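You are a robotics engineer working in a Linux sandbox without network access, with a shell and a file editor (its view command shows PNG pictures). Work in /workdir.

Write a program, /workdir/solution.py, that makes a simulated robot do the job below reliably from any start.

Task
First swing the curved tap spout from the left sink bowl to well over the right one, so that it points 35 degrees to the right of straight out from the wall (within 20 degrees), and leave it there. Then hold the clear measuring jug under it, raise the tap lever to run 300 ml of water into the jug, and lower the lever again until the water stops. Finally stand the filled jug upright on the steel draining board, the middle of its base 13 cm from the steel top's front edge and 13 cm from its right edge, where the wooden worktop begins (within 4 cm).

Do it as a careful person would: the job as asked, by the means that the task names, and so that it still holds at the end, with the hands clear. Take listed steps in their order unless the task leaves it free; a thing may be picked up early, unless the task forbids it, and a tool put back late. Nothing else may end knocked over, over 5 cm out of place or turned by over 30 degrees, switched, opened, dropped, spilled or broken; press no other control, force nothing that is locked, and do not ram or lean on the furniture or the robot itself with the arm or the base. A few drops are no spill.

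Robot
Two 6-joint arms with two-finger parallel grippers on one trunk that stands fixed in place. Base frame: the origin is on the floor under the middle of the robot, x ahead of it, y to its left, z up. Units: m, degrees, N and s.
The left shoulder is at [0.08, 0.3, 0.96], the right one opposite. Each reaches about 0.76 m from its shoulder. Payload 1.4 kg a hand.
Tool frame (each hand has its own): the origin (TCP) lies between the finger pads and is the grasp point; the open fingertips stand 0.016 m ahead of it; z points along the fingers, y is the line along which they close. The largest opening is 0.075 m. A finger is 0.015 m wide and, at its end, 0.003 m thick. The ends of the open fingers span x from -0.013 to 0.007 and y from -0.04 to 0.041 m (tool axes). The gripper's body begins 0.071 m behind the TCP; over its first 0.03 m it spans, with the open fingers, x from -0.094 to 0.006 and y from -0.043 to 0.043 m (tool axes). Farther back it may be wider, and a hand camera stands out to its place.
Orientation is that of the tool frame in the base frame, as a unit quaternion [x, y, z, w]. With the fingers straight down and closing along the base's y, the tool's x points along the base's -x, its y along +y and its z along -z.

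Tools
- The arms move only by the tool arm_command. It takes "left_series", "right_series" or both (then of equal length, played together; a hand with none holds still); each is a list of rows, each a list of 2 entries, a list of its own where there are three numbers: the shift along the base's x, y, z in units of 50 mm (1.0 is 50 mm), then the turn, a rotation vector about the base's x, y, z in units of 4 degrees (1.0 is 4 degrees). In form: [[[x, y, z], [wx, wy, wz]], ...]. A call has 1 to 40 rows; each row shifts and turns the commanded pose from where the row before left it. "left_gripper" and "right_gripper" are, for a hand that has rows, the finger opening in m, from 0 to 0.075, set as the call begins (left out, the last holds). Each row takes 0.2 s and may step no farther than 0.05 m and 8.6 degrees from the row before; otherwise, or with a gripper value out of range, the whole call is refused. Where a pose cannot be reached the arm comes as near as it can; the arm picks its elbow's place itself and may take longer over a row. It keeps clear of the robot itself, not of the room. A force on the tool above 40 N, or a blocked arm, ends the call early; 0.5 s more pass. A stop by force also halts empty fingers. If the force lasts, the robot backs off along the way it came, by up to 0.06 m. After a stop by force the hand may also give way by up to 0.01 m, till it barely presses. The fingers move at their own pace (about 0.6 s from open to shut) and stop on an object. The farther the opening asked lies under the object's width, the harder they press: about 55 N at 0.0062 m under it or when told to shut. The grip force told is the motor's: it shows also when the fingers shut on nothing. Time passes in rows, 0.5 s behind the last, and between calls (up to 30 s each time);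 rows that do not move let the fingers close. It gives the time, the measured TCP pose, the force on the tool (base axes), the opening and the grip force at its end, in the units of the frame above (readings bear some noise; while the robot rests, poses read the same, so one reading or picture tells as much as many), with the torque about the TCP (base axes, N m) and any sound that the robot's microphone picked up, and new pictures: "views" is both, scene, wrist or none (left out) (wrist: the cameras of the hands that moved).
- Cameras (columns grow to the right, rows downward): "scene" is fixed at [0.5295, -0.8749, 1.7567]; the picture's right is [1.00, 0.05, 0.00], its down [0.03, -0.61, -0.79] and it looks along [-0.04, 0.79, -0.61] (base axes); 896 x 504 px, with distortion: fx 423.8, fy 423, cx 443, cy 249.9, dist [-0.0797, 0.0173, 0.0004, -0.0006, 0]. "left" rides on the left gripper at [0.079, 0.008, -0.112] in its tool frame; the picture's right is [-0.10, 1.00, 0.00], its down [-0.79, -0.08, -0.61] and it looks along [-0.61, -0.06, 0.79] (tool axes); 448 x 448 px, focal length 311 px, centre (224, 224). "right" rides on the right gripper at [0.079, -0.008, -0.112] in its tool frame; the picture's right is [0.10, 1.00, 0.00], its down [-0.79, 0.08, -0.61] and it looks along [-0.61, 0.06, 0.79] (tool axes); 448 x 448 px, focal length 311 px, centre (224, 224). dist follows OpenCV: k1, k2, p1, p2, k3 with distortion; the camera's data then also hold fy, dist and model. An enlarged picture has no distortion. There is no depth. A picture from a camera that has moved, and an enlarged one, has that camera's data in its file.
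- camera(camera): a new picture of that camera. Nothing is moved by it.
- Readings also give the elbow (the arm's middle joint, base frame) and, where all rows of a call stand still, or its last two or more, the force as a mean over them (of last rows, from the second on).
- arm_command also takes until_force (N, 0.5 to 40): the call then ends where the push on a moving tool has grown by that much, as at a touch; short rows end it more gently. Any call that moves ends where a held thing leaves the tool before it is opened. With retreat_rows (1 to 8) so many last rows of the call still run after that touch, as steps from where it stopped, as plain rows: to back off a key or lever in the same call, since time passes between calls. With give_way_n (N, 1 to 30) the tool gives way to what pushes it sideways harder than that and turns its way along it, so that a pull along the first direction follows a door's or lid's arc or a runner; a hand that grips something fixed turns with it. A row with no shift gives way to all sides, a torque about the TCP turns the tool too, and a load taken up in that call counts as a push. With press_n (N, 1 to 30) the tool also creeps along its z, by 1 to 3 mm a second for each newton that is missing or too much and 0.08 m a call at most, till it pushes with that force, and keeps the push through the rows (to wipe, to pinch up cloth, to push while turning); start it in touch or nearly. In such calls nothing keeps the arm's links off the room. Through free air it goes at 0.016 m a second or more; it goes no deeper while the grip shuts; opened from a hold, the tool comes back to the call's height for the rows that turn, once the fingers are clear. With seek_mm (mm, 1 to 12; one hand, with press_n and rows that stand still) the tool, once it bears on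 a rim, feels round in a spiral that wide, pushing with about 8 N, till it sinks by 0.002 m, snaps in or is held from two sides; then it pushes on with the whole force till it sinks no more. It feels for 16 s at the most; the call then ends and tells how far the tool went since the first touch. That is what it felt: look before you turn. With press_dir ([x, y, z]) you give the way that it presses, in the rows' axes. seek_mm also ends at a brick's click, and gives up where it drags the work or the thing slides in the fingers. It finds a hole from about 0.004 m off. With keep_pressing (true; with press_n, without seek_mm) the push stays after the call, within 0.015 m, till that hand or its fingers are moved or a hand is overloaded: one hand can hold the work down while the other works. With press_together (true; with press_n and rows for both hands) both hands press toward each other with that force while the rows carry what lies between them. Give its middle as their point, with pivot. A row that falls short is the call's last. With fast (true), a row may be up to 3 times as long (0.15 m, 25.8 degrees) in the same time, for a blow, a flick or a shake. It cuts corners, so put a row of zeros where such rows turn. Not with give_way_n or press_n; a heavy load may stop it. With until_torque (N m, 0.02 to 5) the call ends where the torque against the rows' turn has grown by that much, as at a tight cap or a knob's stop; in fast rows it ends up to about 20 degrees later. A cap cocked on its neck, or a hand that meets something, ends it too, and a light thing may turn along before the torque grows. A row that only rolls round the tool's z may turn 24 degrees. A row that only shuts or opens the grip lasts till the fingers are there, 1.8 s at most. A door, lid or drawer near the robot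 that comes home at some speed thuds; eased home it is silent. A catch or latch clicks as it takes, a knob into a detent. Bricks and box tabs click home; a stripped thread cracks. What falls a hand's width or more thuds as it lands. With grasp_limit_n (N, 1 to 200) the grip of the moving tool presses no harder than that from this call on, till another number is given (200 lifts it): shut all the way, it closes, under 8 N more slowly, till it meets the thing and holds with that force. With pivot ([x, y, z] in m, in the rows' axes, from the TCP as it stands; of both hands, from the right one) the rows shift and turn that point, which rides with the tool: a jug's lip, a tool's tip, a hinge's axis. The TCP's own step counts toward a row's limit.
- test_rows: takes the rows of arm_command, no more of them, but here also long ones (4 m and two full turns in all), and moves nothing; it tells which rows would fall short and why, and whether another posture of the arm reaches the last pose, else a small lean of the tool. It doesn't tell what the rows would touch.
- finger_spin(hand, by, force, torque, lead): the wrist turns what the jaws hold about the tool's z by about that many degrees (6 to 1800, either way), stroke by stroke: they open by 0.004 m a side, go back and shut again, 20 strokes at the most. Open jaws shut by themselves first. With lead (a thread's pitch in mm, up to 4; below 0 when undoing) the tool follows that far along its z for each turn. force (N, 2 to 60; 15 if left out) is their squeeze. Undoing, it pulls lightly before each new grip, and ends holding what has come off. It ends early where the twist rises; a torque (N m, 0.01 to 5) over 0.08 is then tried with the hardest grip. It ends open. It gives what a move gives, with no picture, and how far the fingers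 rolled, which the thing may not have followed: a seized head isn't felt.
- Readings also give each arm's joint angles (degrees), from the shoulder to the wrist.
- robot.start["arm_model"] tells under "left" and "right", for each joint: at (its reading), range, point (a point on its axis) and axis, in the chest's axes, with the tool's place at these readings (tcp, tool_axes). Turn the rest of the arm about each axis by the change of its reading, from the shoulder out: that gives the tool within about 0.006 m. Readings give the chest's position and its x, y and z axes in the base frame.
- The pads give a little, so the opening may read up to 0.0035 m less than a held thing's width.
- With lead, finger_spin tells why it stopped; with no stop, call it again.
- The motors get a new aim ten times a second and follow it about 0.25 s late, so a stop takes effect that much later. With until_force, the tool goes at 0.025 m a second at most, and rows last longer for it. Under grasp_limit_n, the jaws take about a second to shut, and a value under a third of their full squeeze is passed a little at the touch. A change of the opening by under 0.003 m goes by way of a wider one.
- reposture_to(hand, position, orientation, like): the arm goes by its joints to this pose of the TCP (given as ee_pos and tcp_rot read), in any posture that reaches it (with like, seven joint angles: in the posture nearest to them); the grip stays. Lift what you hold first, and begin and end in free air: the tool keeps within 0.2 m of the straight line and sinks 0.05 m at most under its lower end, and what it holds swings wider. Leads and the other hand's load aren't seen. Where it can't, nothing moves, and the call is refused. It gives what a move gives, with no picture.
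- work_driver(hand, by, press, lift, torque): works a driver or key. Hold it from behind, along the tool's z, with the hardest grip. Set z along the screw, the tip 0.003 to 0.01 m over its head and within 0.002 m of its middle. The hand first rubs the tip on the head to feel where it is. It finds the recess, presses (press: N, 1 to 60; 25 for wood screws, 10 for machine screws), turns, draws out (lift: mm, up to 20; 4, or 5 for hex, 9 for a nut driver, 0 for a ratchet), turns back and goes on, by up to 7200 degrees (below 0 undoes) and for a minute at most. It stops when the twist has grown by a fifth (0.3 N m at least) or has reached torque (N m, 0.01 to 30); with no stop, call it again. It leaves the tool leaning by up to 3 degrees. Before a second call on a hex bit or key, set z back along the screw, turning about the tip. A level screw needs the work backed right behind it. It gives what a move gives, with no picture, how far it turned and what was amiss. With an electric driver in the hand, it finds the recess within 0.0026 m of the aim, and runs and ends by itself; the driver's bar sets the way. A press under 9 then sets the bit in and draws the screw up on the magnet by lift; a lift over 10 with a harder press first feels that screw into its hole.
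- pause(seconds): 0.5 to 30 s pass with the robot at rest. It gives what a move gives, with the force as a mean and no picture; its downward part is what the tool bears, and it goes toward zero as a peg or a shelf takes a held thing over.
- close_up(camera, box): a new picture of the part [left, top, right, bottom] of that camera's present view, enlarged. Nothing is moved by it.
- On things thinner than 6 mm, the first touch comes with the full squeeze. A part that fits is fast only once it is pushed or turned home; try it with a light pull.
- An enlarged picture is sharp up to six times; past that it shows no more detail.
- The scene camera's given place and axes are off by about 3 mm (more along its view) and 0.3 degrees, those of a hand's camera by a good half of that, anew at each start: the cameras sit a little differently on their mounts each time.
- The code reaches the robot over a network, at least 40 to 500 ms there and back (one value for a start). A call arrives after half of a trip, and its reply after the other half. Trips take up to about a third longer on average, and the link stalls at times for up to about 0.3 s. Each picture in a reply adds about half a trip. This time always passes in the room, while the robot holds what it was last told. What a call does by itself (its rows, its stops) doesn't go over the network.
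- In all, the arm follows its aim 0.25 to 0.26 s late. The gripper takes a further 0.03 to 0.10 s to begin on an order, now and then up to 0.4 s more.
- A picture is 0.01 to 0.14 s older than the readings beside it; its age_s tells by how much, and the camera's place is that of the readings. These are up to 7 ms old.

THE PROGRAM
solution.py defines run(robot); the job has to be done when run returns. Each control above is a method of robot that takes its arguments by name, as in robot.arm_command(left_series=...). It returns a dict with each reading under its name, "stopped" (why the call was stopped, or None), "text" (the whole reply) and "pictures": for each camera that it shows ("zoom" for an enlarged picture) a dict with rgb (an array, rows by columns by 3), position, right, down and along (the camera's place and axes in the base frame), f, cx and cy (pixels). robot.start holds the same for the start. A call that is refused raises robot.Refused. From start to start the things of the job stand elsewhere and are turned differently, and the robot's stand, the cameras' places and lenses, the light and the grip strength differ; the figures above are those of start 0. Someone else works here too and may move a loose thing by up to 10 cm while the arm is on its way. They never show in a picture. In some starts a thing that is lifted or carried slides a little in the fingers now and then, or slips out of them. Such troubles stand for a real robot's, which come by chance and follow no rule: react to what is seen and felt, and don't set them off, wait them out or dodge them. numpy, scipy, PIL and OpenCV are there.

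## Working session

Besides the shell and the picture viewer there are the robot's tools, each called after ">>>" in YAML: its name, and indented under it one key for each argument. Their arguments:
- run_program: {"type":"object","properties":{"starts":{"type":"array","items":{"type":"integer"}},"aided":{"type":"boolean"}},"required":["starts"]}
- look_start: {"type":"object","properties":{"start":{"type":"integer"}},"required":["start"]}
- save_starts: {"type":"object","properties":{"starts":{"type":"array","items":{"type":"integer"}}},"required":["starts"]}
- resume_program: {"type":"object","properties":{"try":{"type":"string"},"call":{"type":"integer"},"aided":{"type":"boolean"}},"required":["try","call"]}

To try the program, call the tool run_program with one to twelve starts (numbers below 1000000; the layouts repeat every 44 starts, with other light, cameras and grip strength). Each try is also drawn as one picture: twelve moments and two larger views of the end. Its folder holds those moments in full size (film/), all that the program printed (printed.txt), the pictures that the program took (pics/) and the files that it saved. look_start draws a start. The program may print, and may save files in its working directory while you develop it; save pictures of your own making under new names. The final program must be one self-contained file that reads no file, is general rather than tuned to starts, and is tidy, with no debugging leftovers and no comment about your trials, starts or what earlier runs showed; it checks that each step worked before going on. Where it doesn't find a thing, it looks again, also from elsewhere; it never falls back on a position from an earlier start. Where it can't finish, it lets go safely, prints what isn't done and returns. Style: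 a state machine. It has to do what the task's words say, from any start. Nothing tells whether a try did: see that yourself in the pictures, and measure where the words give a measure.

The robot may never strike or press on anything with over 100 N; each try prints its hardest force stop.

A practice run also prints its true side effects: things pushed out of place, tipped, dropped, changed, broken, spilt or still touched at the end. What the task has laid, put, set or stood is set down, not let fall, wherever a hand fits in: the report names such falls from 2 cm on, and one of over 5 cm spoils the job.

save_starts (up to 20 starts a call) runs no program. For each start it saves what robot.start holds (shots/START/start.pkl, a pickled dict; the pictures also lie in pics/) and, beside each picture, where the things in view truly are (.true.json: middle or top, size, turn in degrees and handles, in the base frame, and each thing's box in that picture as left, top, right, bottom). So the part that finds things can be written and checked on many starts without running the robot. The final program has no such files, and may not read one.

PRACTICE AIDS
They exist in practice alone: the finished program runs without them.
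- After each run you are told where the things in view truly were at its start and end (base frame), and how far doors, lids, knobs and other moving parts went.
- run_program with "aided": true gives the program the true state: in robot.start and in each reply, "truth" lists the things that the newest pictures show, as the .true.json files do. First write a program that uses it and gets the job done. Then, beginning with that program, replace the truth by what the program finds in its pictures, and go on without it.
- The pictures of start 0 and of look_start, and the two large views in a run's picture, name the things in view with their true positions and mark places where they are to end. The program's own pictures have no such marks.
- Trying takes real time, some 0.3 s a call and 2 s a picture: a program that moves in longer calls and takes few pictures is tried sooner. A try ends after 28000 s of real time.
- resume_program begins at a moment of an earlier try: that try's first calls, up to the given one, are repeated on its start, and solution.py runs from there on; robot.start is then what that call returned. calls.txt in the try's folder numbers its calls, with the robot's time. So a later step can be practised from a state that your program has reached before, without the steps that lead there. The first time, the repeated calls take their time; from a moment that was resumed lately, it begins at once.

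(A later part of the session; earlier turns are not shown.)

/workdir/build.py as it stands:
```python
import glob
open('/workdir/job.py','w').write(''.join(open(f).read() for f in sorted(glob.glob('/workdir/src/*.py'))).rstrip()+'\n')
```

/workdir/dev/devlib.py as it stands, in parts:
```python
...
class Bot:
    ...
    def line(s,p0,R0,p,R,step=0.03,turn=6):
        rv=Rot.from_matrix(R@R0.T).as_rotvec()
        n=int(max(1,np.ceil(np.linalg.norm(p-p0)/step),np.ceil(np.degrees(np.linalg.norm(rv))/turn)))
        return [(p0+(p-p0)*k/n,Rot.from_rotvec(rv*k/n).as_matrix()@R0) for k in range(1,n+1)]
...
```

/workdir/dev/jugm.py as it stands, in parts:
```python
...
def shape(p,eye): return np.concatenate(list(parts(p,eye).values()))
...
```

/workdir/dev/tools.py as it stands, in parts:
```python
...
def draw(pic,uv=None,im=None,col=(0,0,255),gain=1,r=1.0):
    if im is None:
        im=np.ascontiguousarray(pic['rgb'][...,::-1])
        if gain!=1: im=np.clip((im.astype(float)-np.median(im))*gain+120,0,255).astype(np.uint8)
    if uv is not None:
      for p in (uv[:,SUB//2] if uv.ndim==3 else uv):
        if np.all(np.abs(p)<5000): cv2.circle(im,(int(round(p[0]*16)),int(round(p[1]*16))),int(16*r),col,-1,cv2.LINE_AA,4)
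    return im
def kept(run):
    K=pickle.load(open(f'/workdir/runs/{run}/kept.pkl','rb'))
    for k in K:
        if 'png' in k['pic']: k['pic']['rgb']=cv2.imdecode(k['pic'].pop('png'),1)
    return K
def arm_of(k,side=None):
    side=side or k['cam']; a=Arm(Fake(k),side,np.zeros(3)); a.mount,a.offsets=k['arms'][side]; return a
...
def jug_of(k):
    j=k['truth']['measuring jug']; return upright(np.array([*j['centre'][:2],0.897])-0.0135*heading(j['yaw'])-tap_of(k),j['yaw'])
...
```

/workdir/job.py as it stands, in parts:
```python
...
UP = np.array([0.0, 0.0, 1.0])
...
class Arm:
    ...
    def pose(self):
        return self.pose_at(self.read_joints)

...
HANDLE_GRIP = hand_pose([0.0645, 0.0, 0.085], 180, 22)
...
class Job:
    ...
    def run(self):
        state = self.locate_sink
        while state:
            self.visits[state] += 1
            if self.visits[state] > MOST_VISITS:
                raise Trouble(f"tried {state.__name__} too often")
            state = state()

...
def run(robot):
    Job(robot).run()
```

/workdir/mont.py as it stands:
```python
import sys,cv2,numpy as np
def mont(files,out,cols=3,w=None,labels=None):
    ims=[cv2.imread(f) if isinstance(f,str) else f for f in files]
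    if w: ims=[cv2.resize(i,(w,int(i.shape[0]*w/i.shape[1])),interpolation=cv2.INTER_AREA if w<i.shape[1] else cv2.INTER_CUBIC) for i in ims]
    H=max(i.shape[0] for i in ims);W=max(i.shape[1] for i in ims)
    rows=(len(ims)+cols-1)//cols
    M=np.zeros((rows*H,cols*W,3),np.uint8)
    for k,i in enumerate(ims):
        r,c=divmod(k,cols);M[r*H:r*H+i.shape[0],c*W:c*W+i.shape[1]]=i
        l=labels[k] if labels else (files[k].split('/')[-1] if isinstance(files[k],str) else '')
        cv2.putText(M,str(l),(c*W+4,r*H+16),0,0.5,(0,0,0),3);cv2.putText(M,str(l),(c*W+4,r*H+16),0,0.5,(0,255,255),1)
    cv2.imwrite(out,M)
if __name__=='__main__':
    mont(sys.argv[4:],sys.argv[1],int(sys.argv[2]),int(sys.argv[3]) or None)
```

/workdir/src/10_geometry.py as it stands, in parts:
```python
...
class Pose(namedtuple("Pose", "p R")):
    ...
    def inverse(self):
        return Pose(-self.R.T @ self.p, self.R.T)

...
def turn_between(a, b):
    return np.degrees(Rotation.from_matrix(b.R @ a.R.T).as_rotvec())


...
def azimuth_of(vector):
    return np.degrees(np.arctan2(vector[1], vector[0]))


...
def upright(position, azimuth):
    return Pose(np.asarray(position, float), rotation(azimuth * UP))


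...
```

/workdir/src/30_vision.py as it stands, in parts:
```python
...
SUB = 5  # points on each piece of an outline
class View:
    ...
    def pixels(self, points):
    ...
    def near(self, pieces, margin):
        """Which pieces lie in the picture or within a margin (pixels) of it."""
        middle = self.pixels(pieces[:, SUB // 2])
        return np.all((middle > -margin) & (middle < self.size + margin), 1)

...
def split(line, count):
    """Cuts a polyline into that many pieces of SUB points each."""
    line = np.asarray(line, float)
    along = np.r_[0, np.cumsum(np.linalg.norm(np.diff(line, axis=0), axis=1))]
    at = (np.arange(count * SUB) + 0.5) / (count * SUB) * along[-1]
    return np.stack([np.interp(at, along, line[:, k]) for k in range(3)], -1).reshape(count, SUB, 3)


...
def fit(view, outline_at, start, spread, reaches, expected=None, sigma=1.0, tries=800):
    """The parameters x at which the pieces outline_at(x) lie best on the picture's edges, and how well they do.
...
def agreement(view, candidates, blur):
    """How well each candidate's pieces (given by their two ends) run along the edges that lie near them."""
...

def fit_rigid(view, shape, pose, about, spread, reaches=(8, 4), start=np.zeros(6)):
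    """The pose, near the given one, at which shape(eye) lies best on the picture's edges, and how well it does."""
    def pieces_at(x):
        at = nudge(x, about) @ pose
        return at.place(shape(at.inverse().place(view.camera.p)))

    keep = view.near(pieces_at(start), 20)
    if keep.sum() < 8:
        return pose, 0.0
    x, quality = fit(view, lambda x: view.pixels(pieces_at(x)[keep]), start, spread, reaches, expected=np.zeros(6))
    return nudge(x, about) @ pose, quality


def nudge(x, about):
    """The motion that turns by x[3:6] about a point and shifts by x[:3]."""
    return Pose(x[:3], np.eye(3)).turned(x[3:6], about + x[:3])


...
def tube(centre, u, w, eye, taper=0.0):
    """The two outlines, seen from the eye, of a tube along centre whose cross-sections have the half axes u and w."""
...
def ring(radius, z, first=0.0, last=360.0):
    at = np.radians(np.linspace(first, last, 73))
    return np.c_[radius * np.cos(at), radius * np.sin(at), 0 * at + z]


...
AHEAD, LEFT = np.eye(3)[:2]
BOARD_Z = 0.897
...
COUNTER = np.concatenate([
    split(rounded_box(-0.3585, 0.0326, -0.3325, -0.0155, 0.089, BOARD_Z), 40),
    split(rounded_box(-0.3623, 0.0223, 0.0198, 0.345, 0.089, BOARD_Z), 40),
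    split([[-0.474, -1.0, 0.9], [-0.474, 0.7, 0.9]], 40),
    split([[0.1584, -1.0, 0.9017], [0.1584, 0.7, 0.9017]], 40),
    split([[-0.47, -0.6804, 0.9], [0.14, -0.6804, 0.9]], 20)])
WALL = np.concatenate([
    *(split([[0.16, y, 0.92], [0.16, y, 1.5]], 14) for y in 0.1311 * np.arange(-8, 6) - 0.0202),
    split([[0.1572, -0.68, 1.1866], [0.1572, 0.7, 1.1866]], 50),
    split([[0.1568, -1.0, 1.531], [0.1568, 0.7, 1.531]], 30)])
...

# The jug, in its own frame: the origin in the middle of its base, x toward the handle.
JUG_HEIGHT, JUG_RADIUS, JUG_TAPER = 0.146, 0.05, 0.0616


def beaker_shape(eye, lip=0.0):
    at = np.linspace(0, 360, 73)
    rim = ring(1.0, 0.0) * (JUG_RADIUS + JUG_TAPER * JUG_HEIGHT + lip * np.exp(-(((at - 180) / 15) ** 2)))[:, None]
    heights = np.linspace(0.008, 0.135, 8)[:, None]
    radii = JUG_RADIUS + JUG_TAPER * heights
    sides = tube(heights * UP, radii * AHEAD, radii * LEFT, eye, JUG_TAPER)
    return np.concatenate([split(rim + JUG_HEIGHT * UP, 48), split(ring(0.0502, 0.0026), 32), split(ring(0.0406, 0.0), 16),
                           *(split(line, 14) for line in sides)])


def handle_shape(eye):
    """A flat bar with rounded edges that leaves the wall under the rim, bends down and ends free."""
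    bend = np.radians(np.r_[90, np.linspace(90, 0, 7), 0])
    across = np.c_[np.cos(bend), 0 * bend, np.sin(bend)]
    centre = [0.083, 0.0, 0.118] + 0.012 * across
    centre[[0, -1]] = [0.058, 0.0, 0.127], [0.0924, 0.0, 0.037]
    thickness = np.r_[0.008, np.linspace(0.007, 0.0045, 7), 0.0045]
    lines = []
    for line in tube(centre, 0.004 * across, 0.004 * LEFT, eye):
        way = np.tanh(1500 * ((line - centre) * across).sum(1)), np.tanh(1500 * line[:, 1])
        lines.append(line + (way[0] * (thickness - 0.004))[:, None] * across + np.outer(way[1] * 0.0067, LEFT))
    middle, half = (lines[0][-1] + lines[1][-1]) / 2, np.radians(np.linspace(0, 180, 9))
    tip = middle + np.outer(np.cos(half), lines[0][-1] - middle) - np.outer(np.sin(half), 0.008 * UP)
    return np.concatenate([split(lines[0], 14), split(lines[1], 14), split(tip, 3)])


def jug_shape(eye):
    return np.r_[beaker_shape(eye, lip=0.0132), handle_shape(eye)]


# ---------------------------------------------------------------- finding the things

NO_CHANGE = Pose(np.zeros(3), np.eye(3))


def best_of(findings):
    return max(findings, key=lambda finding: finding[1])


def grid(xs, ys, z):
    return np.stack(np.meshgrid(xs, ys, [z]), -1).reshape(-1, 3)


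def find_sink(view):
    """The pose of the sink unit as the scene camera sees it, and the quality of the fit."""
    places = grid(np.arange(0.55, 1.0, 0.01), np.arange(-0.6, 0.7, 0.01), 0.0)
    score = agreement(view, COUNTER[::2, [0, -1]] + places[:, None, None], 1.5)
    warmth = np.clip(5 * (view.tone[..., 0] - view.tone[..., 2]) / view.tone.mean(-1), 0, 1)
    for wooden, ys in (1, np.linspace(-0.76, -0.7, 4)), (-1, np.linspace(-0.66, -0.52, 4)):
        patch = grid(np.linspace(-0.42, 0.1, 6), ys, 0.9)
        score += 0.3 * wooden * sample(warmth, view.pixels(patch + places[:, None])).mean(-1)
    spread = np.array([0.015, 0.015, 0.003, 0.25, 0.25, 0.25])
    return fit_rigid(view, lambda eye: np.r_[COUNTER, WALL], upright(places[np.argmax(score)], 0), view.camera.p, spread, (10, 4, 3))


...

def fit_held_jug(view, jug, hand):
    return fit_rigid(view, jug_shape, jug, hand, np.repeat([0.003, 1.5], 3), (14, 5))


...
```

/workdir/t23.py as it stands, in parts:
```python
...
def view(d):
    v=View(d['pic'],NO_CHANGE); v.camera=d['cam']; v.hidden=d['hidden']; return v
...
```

View /workdir/v/a.png

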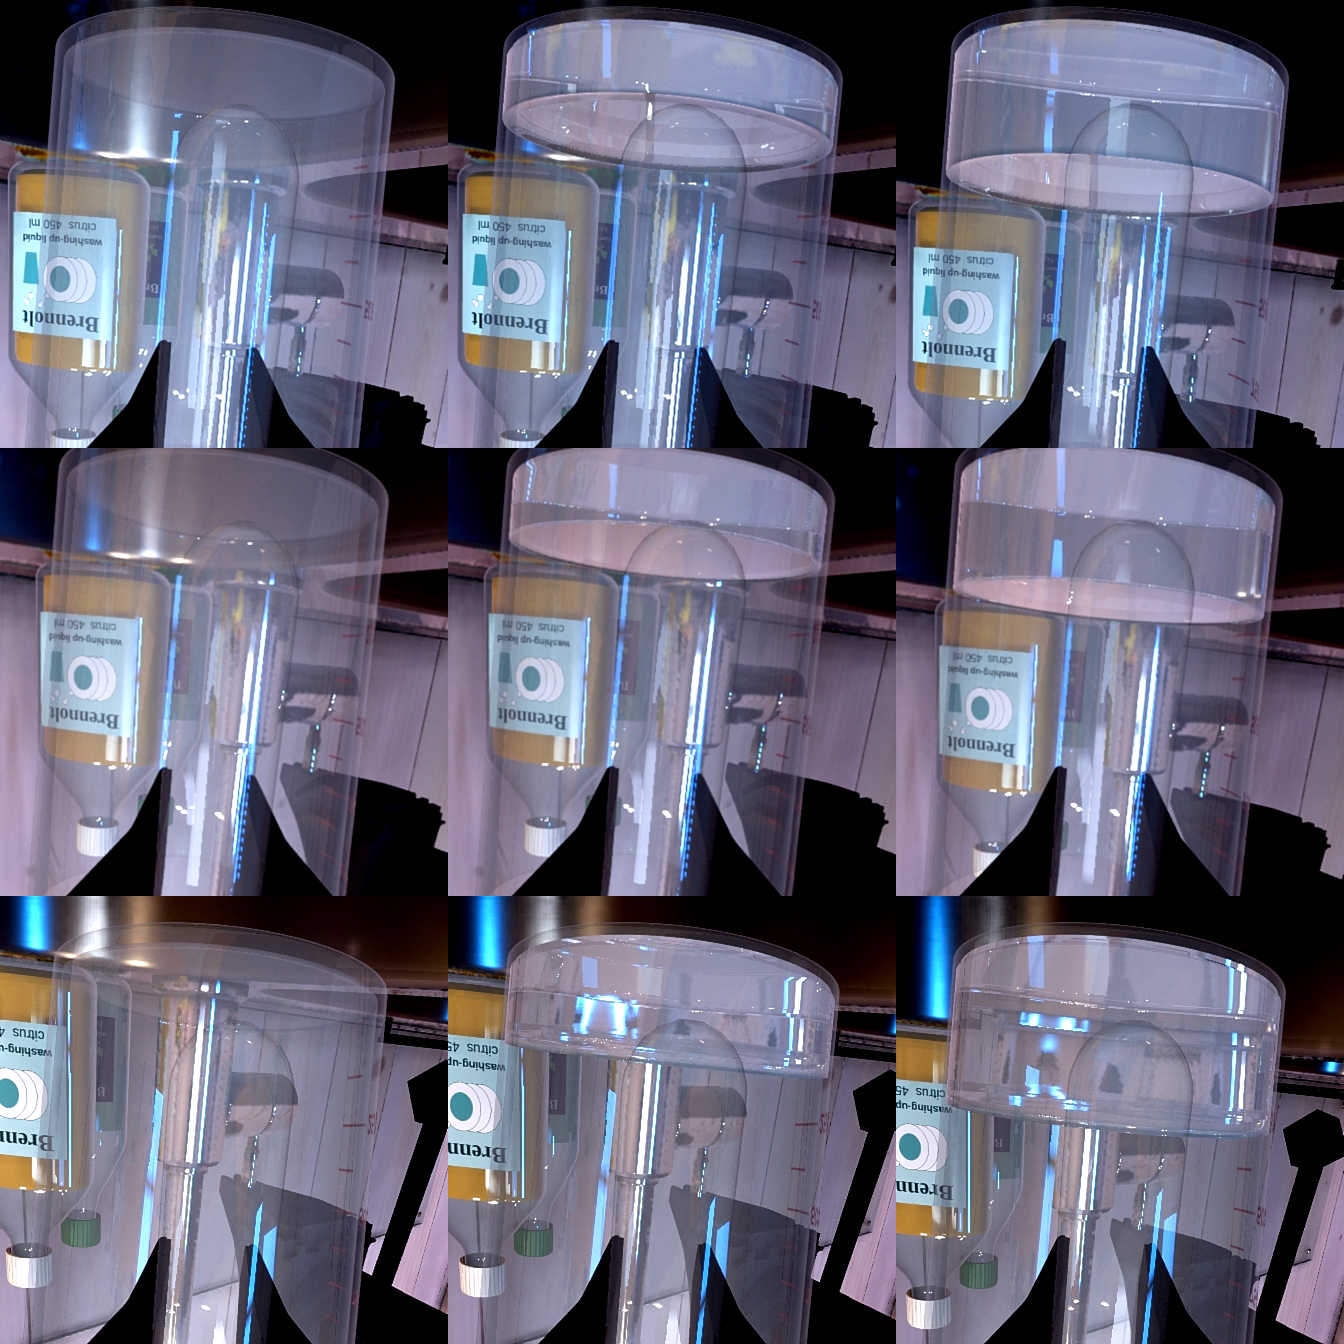

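```bash
cd /workdir && python3 - <<'EOF'
import re
s=open('src/30_vision.py').read()
a=s.index("# The jug, in its own frame"); b=s.index("# ---------------------------------------------------------------- finding the things")
new='''# The jug, in its own frame: the origin in the middle of its base, x toward the handle.
JUG_HEIGHT, JUG_RADIUS, JUG_TAPER = 0.1444, 0.0504, 0.0629
JUG_FLOOR, JUG_WALL = 0.005, 0.002
MARKS = np.array([0.0216, 0.0376, 0.053, 0.0677, 0.0818, 0.0956, 0.1087, 0.1212])  # one for each 125 ml
HANDLE_MIDDLE = np.array([0.096, 0.0, 0.097])
HANDLE_LINE = split([[0.0936, 0, 0.0406], *(ring(0.0168, 0, 0, 90)[:, [0, 2, 1]] + [0.0801, 0, 0.116]), [0.06, 0, 0.13]], 14)
SCALE = np.concatenate([split(ring(JUG_RADIUS + JUG_TAPER * z, z, -113, (-102, -95)[k % 2]), 1) for k, z in enumerate(MARKS)])
FOOTPRINT = split(ring(0.04, 0.0), 24)


def beaker_shape(eye, lip=0.0):
    at = np.linspace(0, 360, 73)
    rim = ring(1.0, 0.0) * (JUG_RADIUS + JUG_TAPER * JUG_HEIGHT + lip * np.exp(-(((at - 180) / 17) ** 2)))[:, None]
    heights = np.linspace(0.008, 0.135, 8)[:, None]
    radii = JUG_RADIUS + JUG_TAPER * heights
    sides = tube(heights * UP, radii * AHEAD, radii * LEFT, eye, JUG_TAPER)
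    return np.concatenate([split(rim + JUG_HEIGHT * UP, 48), split(ring(0.0506, 0.0027), 32), *(split(line, 14) for line in sides)])


def handle_shape(eye):
    """An oval bar that leaves the wall under the rim, bends down and ends free in a round tip."""
    centre, half_axes = HANDLE_LINE.reshape(-1, 3), np.array([0.0055, 0.0108, 0.01])
    across = np.cross(LEFT, np.gradient(centre, axis=0))
    across /= np.linalg.norm(across, axis=1, keepdims=True)
    sight = (eye - centre[0]) / half_axes
    sideways, arc = np.cross(sight, UP), np.linspace(0, np.pi, 19)
    axes = [axis / np.linalg.norm(axis) for axis in (sideways, np.cross(sight, sideways))]
    tip = centre[0] + np.c_[np.cos(arc), np.sin(arc)] @ axes * half_axes
    lines = tube(centre, half_axes[0] * across, half_axes[1] * LEFT, eye)
    return np.concatenate([*(line.reshape(-1, SUB, 3) for line in lines), split(tip, 5)])


def jug_shape(eye):
    return np.r_[beaker_shape(eye, lip=0.0123), handle_shape(eye), SCALE]


def standing(shape):
    """The shape with the ring in which the jug touches the board."""
    return lambda eye: np.r_[shape(eye), FOOTPRINT]


def surface_shape(level, up):
    """The edge of the water that stands at that level on the jug's axis; up is given in the jug's frame."""
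    out = ring(1.0, 0.0)
    slope = -out @ up / up[2]
    radius = (JUG_RADIUS - JUG_WALL + JUG_TAPER * level) / (1 - JUG_TAPER * slope)
    return split(out * radius[:, None] + np.outer(level + slope * radius, UP), 48)


def volume_at(level):
    return np.interp(level, np.r_[JUG_FLOOR, MARKS], 125.0 * np.arange(len(MARKS) + 1))


'''
s=s[:a]+new+s[b:]
a=s.index("def fit_held_jug")
s=s[:a]+'''def fit_held_jug(view, jug, slack=1.0):
    """The pose of a jug whose handle is between the fingers, where it may have slid or turned."""
    spread = slack * np.array([0.002, 0.002, 0.002, 1.5, 1.5, 2.5])
    return fit_rigid(view, jug_shape, jug, jug.place(HANDLE_MIDDLE), spread, (14, 5))


def fit_standing_jug(view, jug, shift=0.004, turn=4.0):
    return fit_rigid(view, standing(jug_shape), jug, jug.p, np.array([shift, shift, 0.0015, 0.5, 0.5, turn]), (14, 5))


def find_jug(view, xs, ys):
    """The pose of the jug, standing somewhere in that area, and the quality of the fit."""
    eye, places = view.camera.p, grid(np.arange(*xs, 0.005), np.arange(*ys, 0.005), BOARD_Z)
    blur = 0.003 * view.focal[0] / np.linalg.norm(eye - places.mean(0))
    outline = standing(beaker_shape)(eye - places.mean(0))[::2, [0, -1]]
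    score, found = agreement(view, outline + places[:, None, None], blur), []
    for _ in range(3):
        place = places[np.argmax(score)]
        score[np.linalg.norm(places - place, axis=1) < 0.015] = -1
        spread = np.array([0.005, 0.005, 0.0015, 0.5, 0.5, 0.1])
        place = fit_rigid(view, standing(beaker_shape), upright(place, 0), place, spread, (14,))[0].p
        jugs = [upright([*place[:2], BOARD_Z], azimuth) for azimuth in range(0, 360, 3)]
        turned = np.array([jug.place(jug_shape(jug.inverse().place(eye))[:, [0, -1]]) for jug in jugs])
        found.append(fit_standing_jug(view, jugs[np.argmax(agreement(view, turned, 0.6 * blur))]))
    return best_of(found)
'''
open('src/30_vision.py','w').write(s)
EOF
python3 build.py
cat > t25.py <<'EOF'
import sys; sys.path.insert(0,'dev')
from tools import *
def seq(run):
    K=kept(run); out=[]; held=None; ims=[]
    for k,k2 in zip(K,K[1:]+K[-1:]):
        if k['cam']=='right' and k['held'] is not None:
            a=arm_of(k); a.mount,a.offsets=k2['arms']['right']; v=a.view()
            if held is None: held=k['held']
            J,q=fit_held_jug(v,a.pose@held,1.5 if not out else 1); held=a.pose.inverse()@J
            t=k['truth']['measuring jug']
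            out.append(f"{run} {k['tag'][:24]:24s} z{int(k['zoom'])} q {q:.2f} handle in hand {(1000*held.place(HANDLE_MIDDLE)).round(1)} turn {turn_between(HANDLE_GRIP,held.inverse()).round(1)} yaw {azimuth_of(J.R[:,0]):.0f}/{t['yaw']} tilt {np.degrees(np.arccos(J.R[2,2])):.1f}/{t['tilt']} pos err {(1000*(J.p+0.072*J.R[:,2]-jug_of(k).p))[:2].round()} foot {1000*(J.place(ring(.05,0))[:,2].min()-t['foot_top_z'][0]):.0f}")
            ims.append(draw(k['pic'],outline(v,jug_shape,J),gain=2))
    return out,ims
if __name__=='__main__':
    with Pool(2) as p: R=p.map(seq,['016_start7','016_start10','016_start15'])
    for o,i in R: print('\n'.join(o[:6]+o[6:18:3]+o[18:]))
    mont([i[j] for o,i in R for j in(3,5,17)],'v/a.png',3)
EOF
time python3 t25.py
```

```text
016_start7 take_jug/look_at_held_ju z0 q 0.15 handle in hand [  2.9   4.8 -27.9] turn [ 0.2 -1.   3.2] yaw -168/-165.0 tilt 2.1/0 pos err [2. 1.] foot -2
016_start7 hold_under_spout/look_at z0 q 0.14 handle in hand [  2.2   7.2 -27.2] turn [ 0.6 -0.6  4.9] yaw -170/-165.0 tilt 2.8/4 pos err [3. 1.] foot 3
016_start7 hold_under_spout/look_at z0 q 0.17 handle in hand [  1.3  11.1 -28.1] turn [ 0.2 -0.1  7.1] yaw -155/-148.0 tilt 3.9/4 pos err [ 0. -1.] foot 5
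016_start7 hold_under_spout/look_at z0 q 0.18 handle in hand [  1.4  11.8 -27.7] turn [0.1 0.1 7.9] yaw -154/-146.0 tilt 1.6/3 pos err [ 0. -0.] foot 2
016_start7 fill/water_view/view     z0 q 0.18 handle in hand [  2.1  13.3 -27. ] turn [ 0.1 -0.2  8.5] yaw -155/-146.0 tilt 1.3/3 pos err [0. 1.] foot 1
016_start7 fill/water_view/view     z1 q 0.22 handle in hand [  2.7  11.2 -28.3] turn [ 0.  -0.5  7.2] yaw -153/-146.0 tilt 1.0/3 pos err [-1.  0.] foot 1
016_start7 fill/water_view/view     z0 q 0.14 handle in hand [  1.8  12.8 -27. ] turn [-0.2  0.2  8.1] yaw -154/-146.0 tilt 1.7/3 pos err [0. 1.] foot 1
016_start7 fill/water_view/view     z1 q 0.16 handle in hand [  2.5  13.4 -28.7] turn [ 0.4 -0.7  8.4] yaw -155/-146.0 tilt 1.0/3 pos err [-1. -0.] foot 2
016_start7 fill/water_view/view     z0 q 0.12 handle in hand [ -1.9  13.3 -28.1] turn [-0.1  0.7  8.2] yaw -154/-146.0 tilt 3.6/4 pos err [1. 1.] foot 4
016_start7 fill/water_view/view     z1 q 0.17 handle in hand [ -0.3  16.5 -26.8] turn [ 0.   1.1 10.2] yaw -156/-146.0 tilt 4.4/4 pos err [-0.  1.] foot 1
016_start7 leave_spout/look_at_held z0 q 0.15 handle in hand [ -2.6  15.6 -26.5] turn [ 0.3  2.7 10.3] yaw -156/-146.0 tilt 6.8/5 pos err [ 5. -0.] foot -1
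016_start7 stand_jug/look_at_held_j z0 q 0.15 handle in hand [ -1.2  16.1 -27.1] turn [ 0.3  1.4 10.3] yaw -154/-144.0 tilt 4.9/4 pos err [ 3. -2.] foot 1
016_start7 stand_jug/look_at_held_j z0 q 0.15 handle in hand [ -4.1  15.4 -28.5] turn [-0.1  1.4  8.7] yaw -175/-166.0 tilt 4.4/4 pos err [ 3. -0.] foot 6
016_start10 take_jug/look_at_held_ju z0 q 0.17 handle in hand [ -0.6   0.3 -27.8] turn [-0.4  0.5  0.5] yaw 147/148.0 tilt 0.5/0 pos err [ 4. -1.] foot 0
016_start10 hold_under_spout/look_at z0 q 0.17 handle in hand [ -0.6   0.1 -28.1] turn [-0.4  0.3  0.3] yaw 147/148.0 tilt 2.4/2 pos err [4. 1.] foot 4
016_start10 hold_under_spout/look_at z0 q 0.15 handle in hand [ -2.   -1.  -26.4] turn [-0.3  3.6 -0.6] yaw -151/-151.0 tilt 5.1/3 pos err [3. 2.] foot 3
016_start10 hold_under_spout/look_at z0 q 0.16 handle in hand [ -4.3  -5.1 -26.2] turn [-0.1  5.1 -3.3] yaw -148/-151.0 tilt 1.4/1 pos err [3. 5.] foot 3
016_start10 fill/water_view/view     z0 q 0.16 handle in hand [ -3.7  -8.  -26.1] turn [-0.   4.9 -5. ] yaw -146/-151.0 tilt 1.0/2 pos err [4. 5.] foot 3
016_start10 fill/water_view/view     z1 q 0.13 handle in hand [ -2.   -6.1 -27.1] turn [-0.7  3.6 -4.4] yaw -147/-151.0 tilt 1.0/2 pos err [3. 5.] foot 3
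016_start10 fill/water_view/view     z0 q 0.13 handle in hand [ -2.4  -8.4 -30.5] turn [ 0.1  1.8 -4.9] yaw -146/-151.0 tilt 2.1/2 pos err [0. 3.] foot 8
016_start10 fill/water_view/view     z1 q 0.15 handle in hand [ -6.7  -8.7 -36.5] turn [ 0.2  1.  -4.8] yaw -147/-151.0 tilt 2.8/1 pos err [-3.  0.] foot 14
016_start10 fill/water_view/view     z0 q 0.17 handle in hand [-20.3  -9.2 -43.2] turn [ 0.2  1.9 -4.9] yaw -146/-151.0 tilt 0.6/0 pos err [-4. -1.] foot 28
016_start10 fill/water_view/view     z1 q 0.20 handle in hand [-23.3 -10.2 -45.6] turn [ 0.2  2.5 -5.6] yaw -146/-151.0 tilt 0.4/1 pos err [-5. -1.] foot 32
016_start10 leave_spout/look_at_held z0 q 0.17 handle in hand [-23.6  -8.6 -43.5] turn [ 0.4  1.9 -4.9] yaw -147/-151.0 tilt 0.6/1 pos err [-5. -2.] foot 32
016_start10 stand_jug/look_at_held_j z0 q 0.10 handle in hand [-25.2  -8.8 -43.4] turn [-0.6  3.8 -4.8] yaw -146/-151.0 tilt 3.3/5 pos err [-7. -5.] foot 33
016_start10 stand_jug/look_at_held_j z0 q 0.09 handle in hand [-23.5  -9.4 -44.8] turn [-0.4  3.5 -5.4] yaw 143/137.0 tilt 3.5/4 pos err [-3.  3.] foot 45
016_start15 take_jug/look_at_held_ju z0 q 0.15 handle in hand [ -5.2   1.7 -29.9] turn [-3.  -0.4  1.2] yaw -148/-147.0 tilt 3.6/0 pos err [-0.  2.] foot 0
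016_start15 hold_under_spout/look_at z0 q 0.11 handle in hand [ -4.   -0.3 -29.1] turn [-3.8 -1.8  0.2] yaw -147/-147.0 tilt 0.9/4 pos err [-1.  1.] foot 8
016_start15 hold_under_spout/look_at z0 q 0.22 handle in hand [  0.6  -1.2 -29.4] turn [-0.  -1.6 -0.2] yaw -138/-138.0 tilt 3.4/4 pos err [-4.  1.] foot 27
016_start15 hold_under_spout/look_at z0 q 0.20 handle in hand [  0.6  -3.3 -29.1] turn [-0.1 -1.3 -1.4] yaw -135/-136.0 tilt 7.4/6 pos err [ 1. -1.] foot 5
016_start15 hold_under_spout/look_at z0 q 0.15 handle in hand [ -1.3  -3.4 -30. ] turn [-0.1 -1.5 -1.9] yaw -135/-137.0 tilt 12.2/11 pos err [0. 0.] foot 9
016_start15 fill/water_view/view     z0 q 0.16 handle in hand [ -0.3  -4.1 -29.9] turn [-0.  -0.9 -1.8] yaw -135/-136.0 tilt 12.0/11 pos err [ 1. -0.] foot 9
016_start15 fill/water_view/view     z1 q 0.18 handle in hand [  0.1  -3.5 -29.6] turn [ 0.1 -1.3 -1.7] yaw -135/-136.0 tilt 12.4/11 pos err [1. 0.] foot 9
016_start15 fill/water_view/view     z0 q 0.14 handle in hand [ -3.1  -3.2 -28.9] turn [-0.2 -0.9 -1.8] yaw -135/-136.0 tilt 11.0/10 pos err [2. 2.] foot 11
016_start15 fill/water_view/view     z1 q 0.13 handle in hand [  0.9  -3.  -30.9] turn [ 0.1 -1.8 -1.2] yaw -135/-136.0 tilt 10.8/9 pos err [ 0. -1.] foot 8
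016_start15 fill/water_view/view     z0 q 0.16 handle in hand [ -1.1  -3.7 -26.4] turn [ 0.  -2.1 -2.2] yaw -134/-136.0 tilt 10.2/8 pos err [4. 3.] foot 8
016_start15 fill/water_view/view     z1 q 0.15 handle in hand [ -0.7  -3.7 -29.6] turn [-0.2 -0.9 -1.8] yaw -135/-136.0 tilt 8.5/7 pos err [2. 0.] foot 7
016_start15 leave_spout/look_at_held z0 q 0.12 handle in hand [ -1.1  -1.9 -31.9] turn [-0.6 -3.1 -0.5] yaw -136/-136.0 tilt 10.2/7 pos err [-1. -2.] foot 10
016_start15 stand_jug/look_at_held_j z0 q 0.11 handle in hand [ -0.2   0.8 -29.4] turn [-1.2  0.2  0.5] yaw -137/-136.0 tilt 1.2/4 pos err [-5. -0.] foot 10
016_start15 stand_jug/look_at_held_j z0 q 0.15 handle in hand [ -0.3   0.2 -28.9] turn [-0.9  2.3  0.2] yaw 171/171.0 tilt 2.3/5 pos err [3. 0.] foot 10
real	0m10.941s
user	0m15.931s
sys	0m0.685s
```

View /workdir/v/a.png

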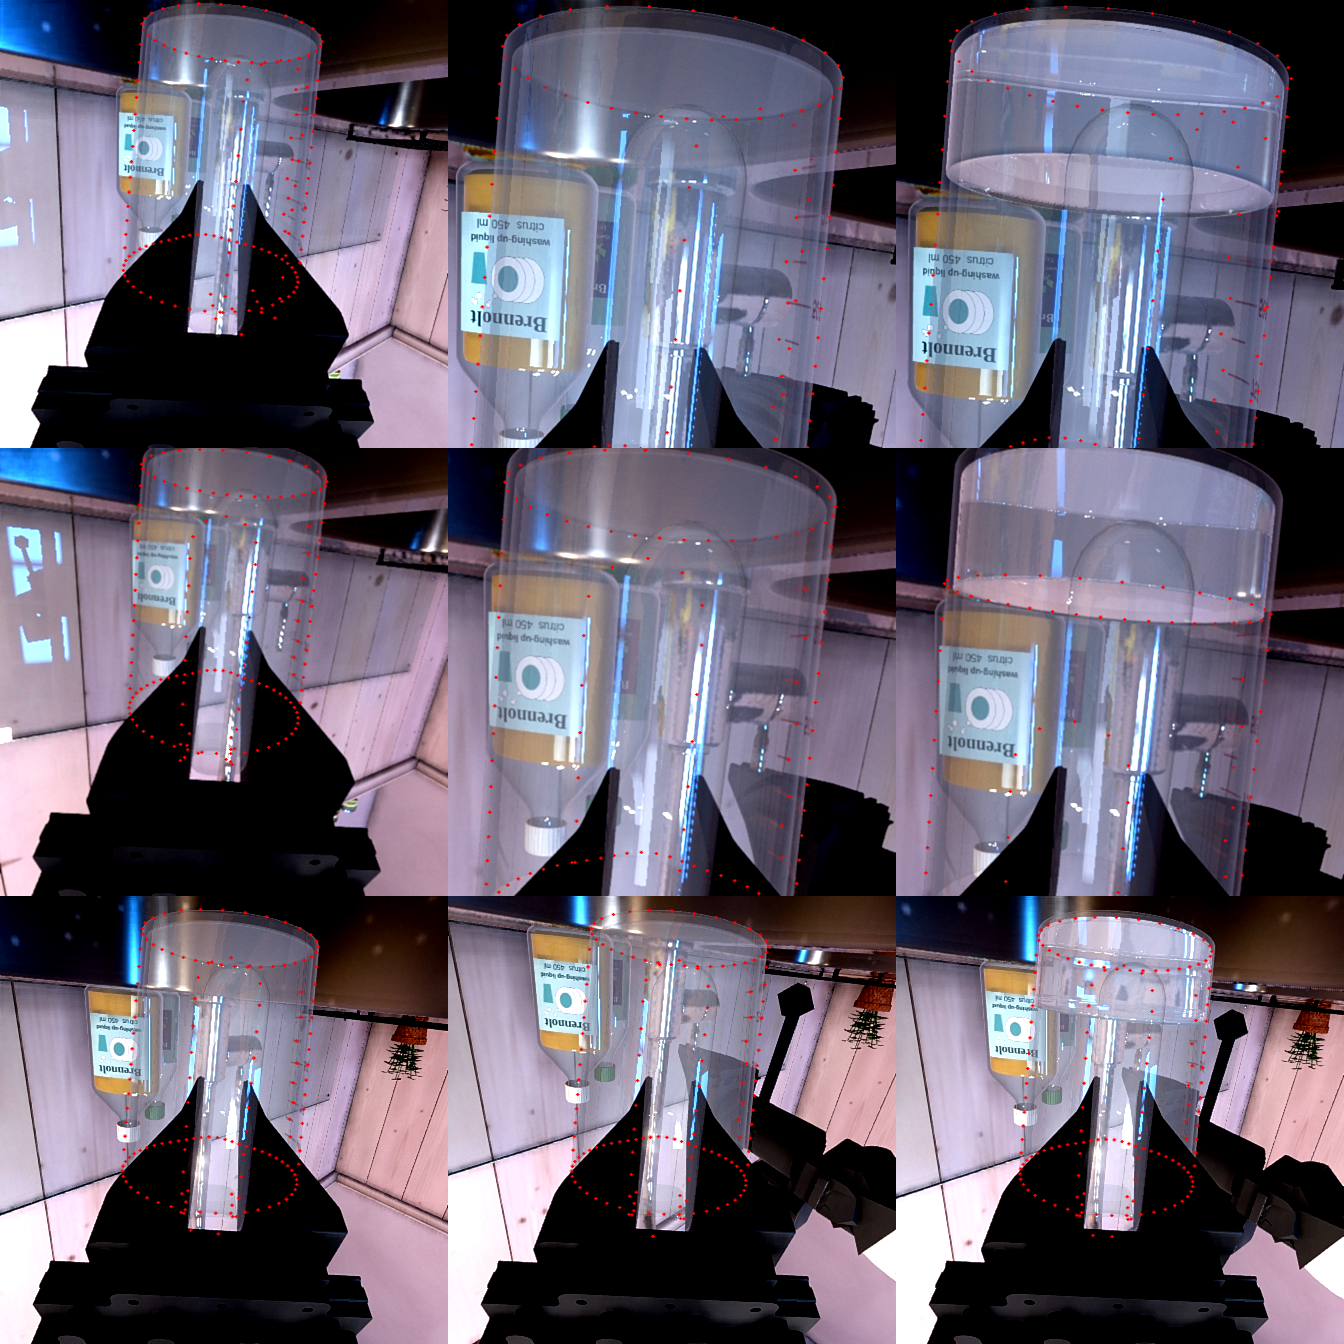

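```bash
cd /workdir && python3 - <<'EOF'
s=open('src/30_vision.py').read()
a=s.index("def fit_rigid"); b=s.index("def nudge")
s=s[:a]+'''def fit_shape(view, shape, place, start, spread, reaches, expected=None):
    """The parameters x at which shape(eye), put at the pose place(x), lies best on the edges, and how well it does."""
    def pieces_at(x):
        pose = place(x)
        return pose.place(shape(pose.inverse().place(view.camera.p)))

    keep = view.near(pieces_at(np.array(start, float)), 20)
    if keep.sum() < 8:
        return start, 0.0
    return fit(view, lambda x: view.pixels(pieces_at(x)[keep]), start, spread, reaches, expected)


def fit_rigid(view, shape, pose, about, spread, reaches=(8, 4), start=np.zeros(6)):
    """The pose, near the given one, that fits the shape best, and the quality. It turns about a point of its own frame."""
    x, quality = fit_shape(view, shape, lambda x: pose @ nudge(x, about), start, spread, reaches, np.zeros(6))
    return pose @ nudge(x, about), quality


'''+s[b:]
s=s.replace('''    return fit_rigid(view, lambda eye: np.r_[COUNTER, WALL], upright(places[np.argmax(score)], 0), view.camera.p, spread, (10, 4, 3))''',
'''    sink = upright(places[np.argmax(score)], 0)
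    return fit_rigid(view, lambda eye: np.r_[COUNTER, WALL], sink, view.camera.p - sink.p, spread, (10, 4, 3))''')
s=s.replace("standing(jug_shape), jug, jug.p, np","standing(jug_shape), jug, 0 * UP, np").replace("upright(place, 0), place, spread","upright(place, 0), 0 * UP, spread")
a=s.index("def fit_held_jug"); b=s.index("def fit_standing_jug")
s=s[:a]+'''def fit_seat(view, gripped, seat, wet, slack=1.0):
    """How the jug has moved from the pose at which it was to be gripped, and the quality of the fit.

    The pads keep the handle in their plane, where it can slide and tip; it can also turn a little about itself."""
    spread = np.array([0.0015 * slack, 0.0005, 0.0015 * slack, 0.4, 1.0 * slack, 1.5])
    return fit_shape(view, wet_jug_shape if wet else jug_shape, lambda x: gripped @ nudge(x, HANDLE_MIDDLE),
                     seat, spread, (14, 5), seat * [1, 0, 1, 0, 1, 0.5])


'''+s[b:]
s=s.replace('''def standing(shape):''','''def wet_jug_shape(eye):
    """Water hides the far side of the base and shows the near edge of the floor."""
    facing = azimuth_of(eye)
    arcs = [split(ring(radius, z, facing - 75, facing + 75), 20) for radius, z in ((0.0506, 0.0027), (0.0485, 0.0059))]
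    return np.concatenate([np.delete(jug_shape(eye), slice(48, 80), axis=0), *arcs])


def standing(shape):''')
open('src/30_vision.py','w').write(s)
EOF
python3 build.py
cat > t25.py <<'EOF'
import sys; sys.path.insert(0,'dev')
from tools import *
def seq(run):
    K=kept(run); out=[]; seat=None; ims=[]; n=0
    for k,k2 in zip(K,K[1:]+K[-1:]):
        if k['cam']=='right' and k['held'] is not None:
            a=arm_of(k); a.mount,a.offsets=k2['arms']['right']; v=a.view(); n+='water' in k['tag']; wet=n>2
            if seat is None:
                P=HANDLE_GRIP@k['held']; seat=np.r_[P.place(HANDLE_MIDDLE)-HANDLE_MIDDLE,turn_between(NO_CHANGE,P)]*[1,0,1,0,1,0]
            G=a.pose@HANDLE_GRIP.inverse()
            seat,q=fit_seat(v,G,seat,wet,1.5 if not out else 1); J=G@nudge(seat,HANDLE_MIDDLE)
            t=k['truth']['measuring jug']
            out.append(f"{run[4:]} {k['tag'][:12]:12s} z{int(k['zoom'])} q {q:.2f} seat {(seat*[1000,1000,1000,1,1,1]).round(1)} yaw {azimuth_of(J.R[:,0]):.0f}/{t['yaw']} tilt {np.degrees(np.arccos(J.R[2,2])):.1f}/{t['tilt']} pos err {(1000*(J.p+0.072*J.R[:,2]-jug_of(k).p))[:2].round()} foot {1000*(J.place(ring(.05,0))[:,2].min()-t['foot_top_z'][0]):.0f}")
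            ims.append(draw(k['pic'],outline(v,wet_jug_shape if wet else jug_shape,J),gain=2,r=1.3))
    return out,ims
if __name__=='__main__':
    with Pool(2) as p: R=p.map(seq,['016_start7','016_start10','016_start15'])
    for o,i in R: print('\n'.join(o[:7]+o[7:18:3]+o[18:]))
    mont([i[j+(n==2)] for n,(o,i) in enumerate(R) for j in(5,9,17)],'v/a.png',3)
EOF
time python3 t25.py
```

```text
start7 take_jug/loo z0 q 0.16 seat [-4.4  0.7 -3.6 -0.1  0.5  0.1] yaw -165/-165.0 tilt 1.7/0 pos err [2. 1.] foot -2
start7 hold_under_s z0 q 0.17 seat [-4.5  1.  -3.2 -0.   0.3  0.2] yaw -165/-165.0 tilt 2.6/4 pos err [2. 1.] foot 3
start7 hold_under_s z0 q 0.20 seat [-3.7  0.9 -2.3  0.1  0.   0.4] yaw -147/-148.0 tilt 4.1/4 pos err [-1. -1.] foot 5
start7 hold_under_s z0 q 0.20 seat [-4.2  0.7 -3.4 -0.1  0.2 -0.5] yaw -147/-146.0 tilt 1.3/3 pos err [ 0. -0.] foot 2
start7 fill/water_v z0 q 0.21 seat [-4.3  0.7 -4.1  0.1  0.4  0. ] yaw -146/-146.0 tilt 1.1/3 pos err [-0.  1.] foot 1
start7 fill/water_v z1 q 0.25 seat [-3.8  0.6 -3.6  0.   0.3 -0.1] yaw -146/-146.0 tilt 1.2/3 pos err [-0.  0.] foot 1
start7 fill/water_v z0 q 0.25 seat [-4.9  0.5 -3.5  0.4 -0.3 -0.1] yaw -146/-146.0 tilt 1.8/3 pos err [0. 1.] foot 1
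start7 fill/water_v z1 q 0.31 seat [-4.3  0.7 -3.3  0.1 -0.2 -0.1] yaw -146/-146.0 tilt 1.7/3 pos err [0. 0.] foot 1
start7 fill/water_v z0 q 0.21 seat [-4.3  0.7 -3.2  0.2 -0.5  0.1] yaw -146/-146.0 tilt 2.8/3 pos err [-1.  0.] foot 1
start7 fill/water_v z1 q 0.23 seat [-4.2  0.5 -2.8 -0.  -0.1  0.1] yaw -146/-146.0 tilt 3.0/4 pos err [-0.  0.] foot 3
start7 fill/water_v z0 q 0.22 seat [-4.9  0.8 -3.2  0.  -0.4  0.1] yaw -146/-146.0 tilt 4.0/5 pos err [0. 1.] foot 1
start7 leave_spout/ z0 q 0.24 seat [-4.5  0.6 -2.7 -0.3 -0.3 -0.4] yaw -146/-146.0 tilt 4.4/5 pos err [ 4. -1.] foot 1
start7 stand_jug/lo z0 q 0.23 seat [-4.   0.8 -2.9 -0.   0.2 -0. ] yaw -144/-144.0 tilt 3.5/4 pos err [ 2. -2.] foot 3
start7 stand_jug/lo z0 q 0.21 seat [-2.1  0.6 -1.9  0.2 -0.1  0.2] yaw -166/-166.0 tilt 3.1/4 pos err [ 0. -2.] foot 5
start10 take_jug/loo z0 q 0.17 seat [-6.  -0.  -1.3  0.2 -0.4 -0.2] yaw 148/148.0 tilt 0.4/0 pos err [ 4. -1.] foot 0
start10 hold_under_s z0 q 0.17 seat [-5.9  0.1 -1.1  0.1 -0.2 -0.2] yaw 147/148.0 tilt 2.3/2 pos err [5. 1.] foot 4
start10 hold_under_s z0 q 0.14 seat [-7.5  0.6 -0.6  0.3 -3.4  0.4] yaw -151/-151.0 tilt 5.0/3 pos err [3. 2.] foot 3
start10 hold_under_s z0 q 0.16 seat [-6.8 -0.1  2.4 -0.1 -5.  -0.4] yaw -152/-151.0 tilt 1.2/1 pos err [2. 3.] foot 4
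start10 fill/water_v z0 q 0.15 seat [-6.3 -0.2  2.8  0.2 -5.3 -0.1] yaw -151/-151.0 tilt 1.5/2 pos err [2. 3.] foot 3
start10 fill/water_v z1 q 0.14 seat [-6.8 -0.6  0.8  0.4 -4.2  0.1] yaw -151/-151.0 tilt 0.6/2 pos err [3. 4.] foot 4
start10 fill/water_v z0 q 0.22 seat [-4.3 -0.1 -4.5 -0.  -2.7 -0.2] yaw -152/-151.0 tilt 1.2/2 pos err [1. 3.] foot 1
start10 fill/water_v z1 q 0.26 seat [-2.9  0.1 -6.1 -0.3 -1.5 -0.1] yaw -151/-151.0 tilt 2.4/2 pos err [-0.  3.] foot 1
start10 fill/water_v z0 q 0.21 seat [-3.2 -0.2 -6.7 -0.1 -1.6 -0.2] yaw -152/-151.0 tilt 1.3/1 pos err [1. 3.] foot -1
start10 fill/water_v z1 q 0.20 seat [-2.8 -0.1 -6.3  0.  -1.3 -0.3] yaw -152/-151.0 tilt 1.2/0 pos err [0. 2.] foot -0
start10 fill/water_v z0 q 0.19 seat [-3.2  0.2 -6.7  0.  -1.7 -0.1] yaw -151/-151.0 tilt 0.1/1 pos err [0. 3.] foot 0
start10 leave_spout/ z0 q 0.22 seat [-3.4 -0.3 -6.6 -0.3 -1.4 -0.1] yaw -152/-151.0 tilt 0.4/1 pos err [-2.  1.] foot 1
start10 stand_jug/lo z0 q 0.18 seat [-2.5 -0.  -6.3 -0.2 -1.1 -0.1] yaw -151/-151.0 tilt 5.8/5 pos err [-2. -0.] foot 2
start10 stand_jug/lo z0 q 0.07 seat [-3.4  1.1 -8.2  0.6 -4.   0.5] yaw 138/137.0 tilt 3.1/4 pos err [ 2. -3.] foot 10
start15 take_jug/loo z0 q 0.14 seat [-4.4  0.6 -0.1  0.3  1.  -0.1] yaw -147/-147.0 tilt 1.5/0 pos err [-1.  2.] foot -1
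start15 hold_under_s z0 q 0.15 seat [-5.3  0.7 -1.3 -0.1  1.4  0.1] yaw -147/-147.0 tilt 3.0/4 pos err [-3.  2.] foot 2
start15 hold_under_s z0 q 0.22 seat [-5.   1.  -1.1  0.1  1.4  0.2] yaw -138/-138.0 tilt 3.4/4 pos err [-3.  2.] foot 27
start15 hold_under_s z0 q 0.18 seat [-4.2  0.1 -1.8  0.   1.4 -0.5] yaw -137/-136.0 tilt 7.5/6 pos err [ 1. -1.] foot 5
start15 hold_under_s z0 q 0.13 seat [-4.6  0.4 -0.4 -0.1  1.8 -0.2] yaw -137/-137.0 tilt 12.5/11 pos err [1. 0.] foot 8
start15 fill/water_v z0 q 0.14 seat [-4.2  0.5 -0.8  0.3  1.1 -0.1] yaw -137/-136.0 tilt 12.2/11 pos err [1. 0.] foot 9
start15 fill/water_v z1 q 0.17 seat [-4.1  0.1 -0.7 -0.   1.1 -0.4] yaw -137/-136.0 tilt 12.2/11 pos err [1. 0.] foot 9
start15 fill/water_v z0 q 0.18 seat [-3.5  0.3 -0.5  0.1  0.5 -0. ] yaw -136/-136.0 tilt 11.6/11 pos err [0. 0.] foot 9
start15 fill/water_v z1 q 0.16 seat [-3.9  0.2  0.  -0.   0.8 -0.1] yaw -137/-136.0 tilt 10.9/10 pos err [1. 1.] foot 9
start15 fill/water_v z0 q 0.16 seat [-4.9  0.5 -1.   0.2  0.5 -0.4] yaw -137/-136.0 tilt 9.2/8 pos err [2. 0.] foot 6
start15 fill/water_v z1 q 0.19 seat [-4.   0.3  0.   0.1  0.5 -0.2] yaw -137/-136.0 tilt 8.5/8 pos err [2. 0.] foot 7
start15 fill/water_v z1 q 0.17 seat [-4.2  0.5  0.1  0.2  0.7 -0.1] yaw -137/-136.0 tilt 8.3/7 pos err [1. 0.] foot 7
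start15 leave_spout/ z0 q 0.21 seat [-5.1  0.1  0.1  0.1  0.1 -0.3] yaw -137/-136.0 tilt 7.2/7 pos err [0. 0.] foot 6
start15 stand_jug/lo z0 q 0.24 seat [-3.7  0.6 -0.1  0.2 -3.   0.3] yaw -137/-136.0 tilt 3.5/4 pos err [-6. -1.] foot 4
start15 stand_jug/lo z0 q 0.23 seat [-3.1  0.3 -0.   0.2 -5.3  0.3] yaw 171/171.0 tilt 4.0/5 pos err [-1.  1.] foot 4
real	0m12.505s
user	0m17.578s
sys	0m0.577s
```

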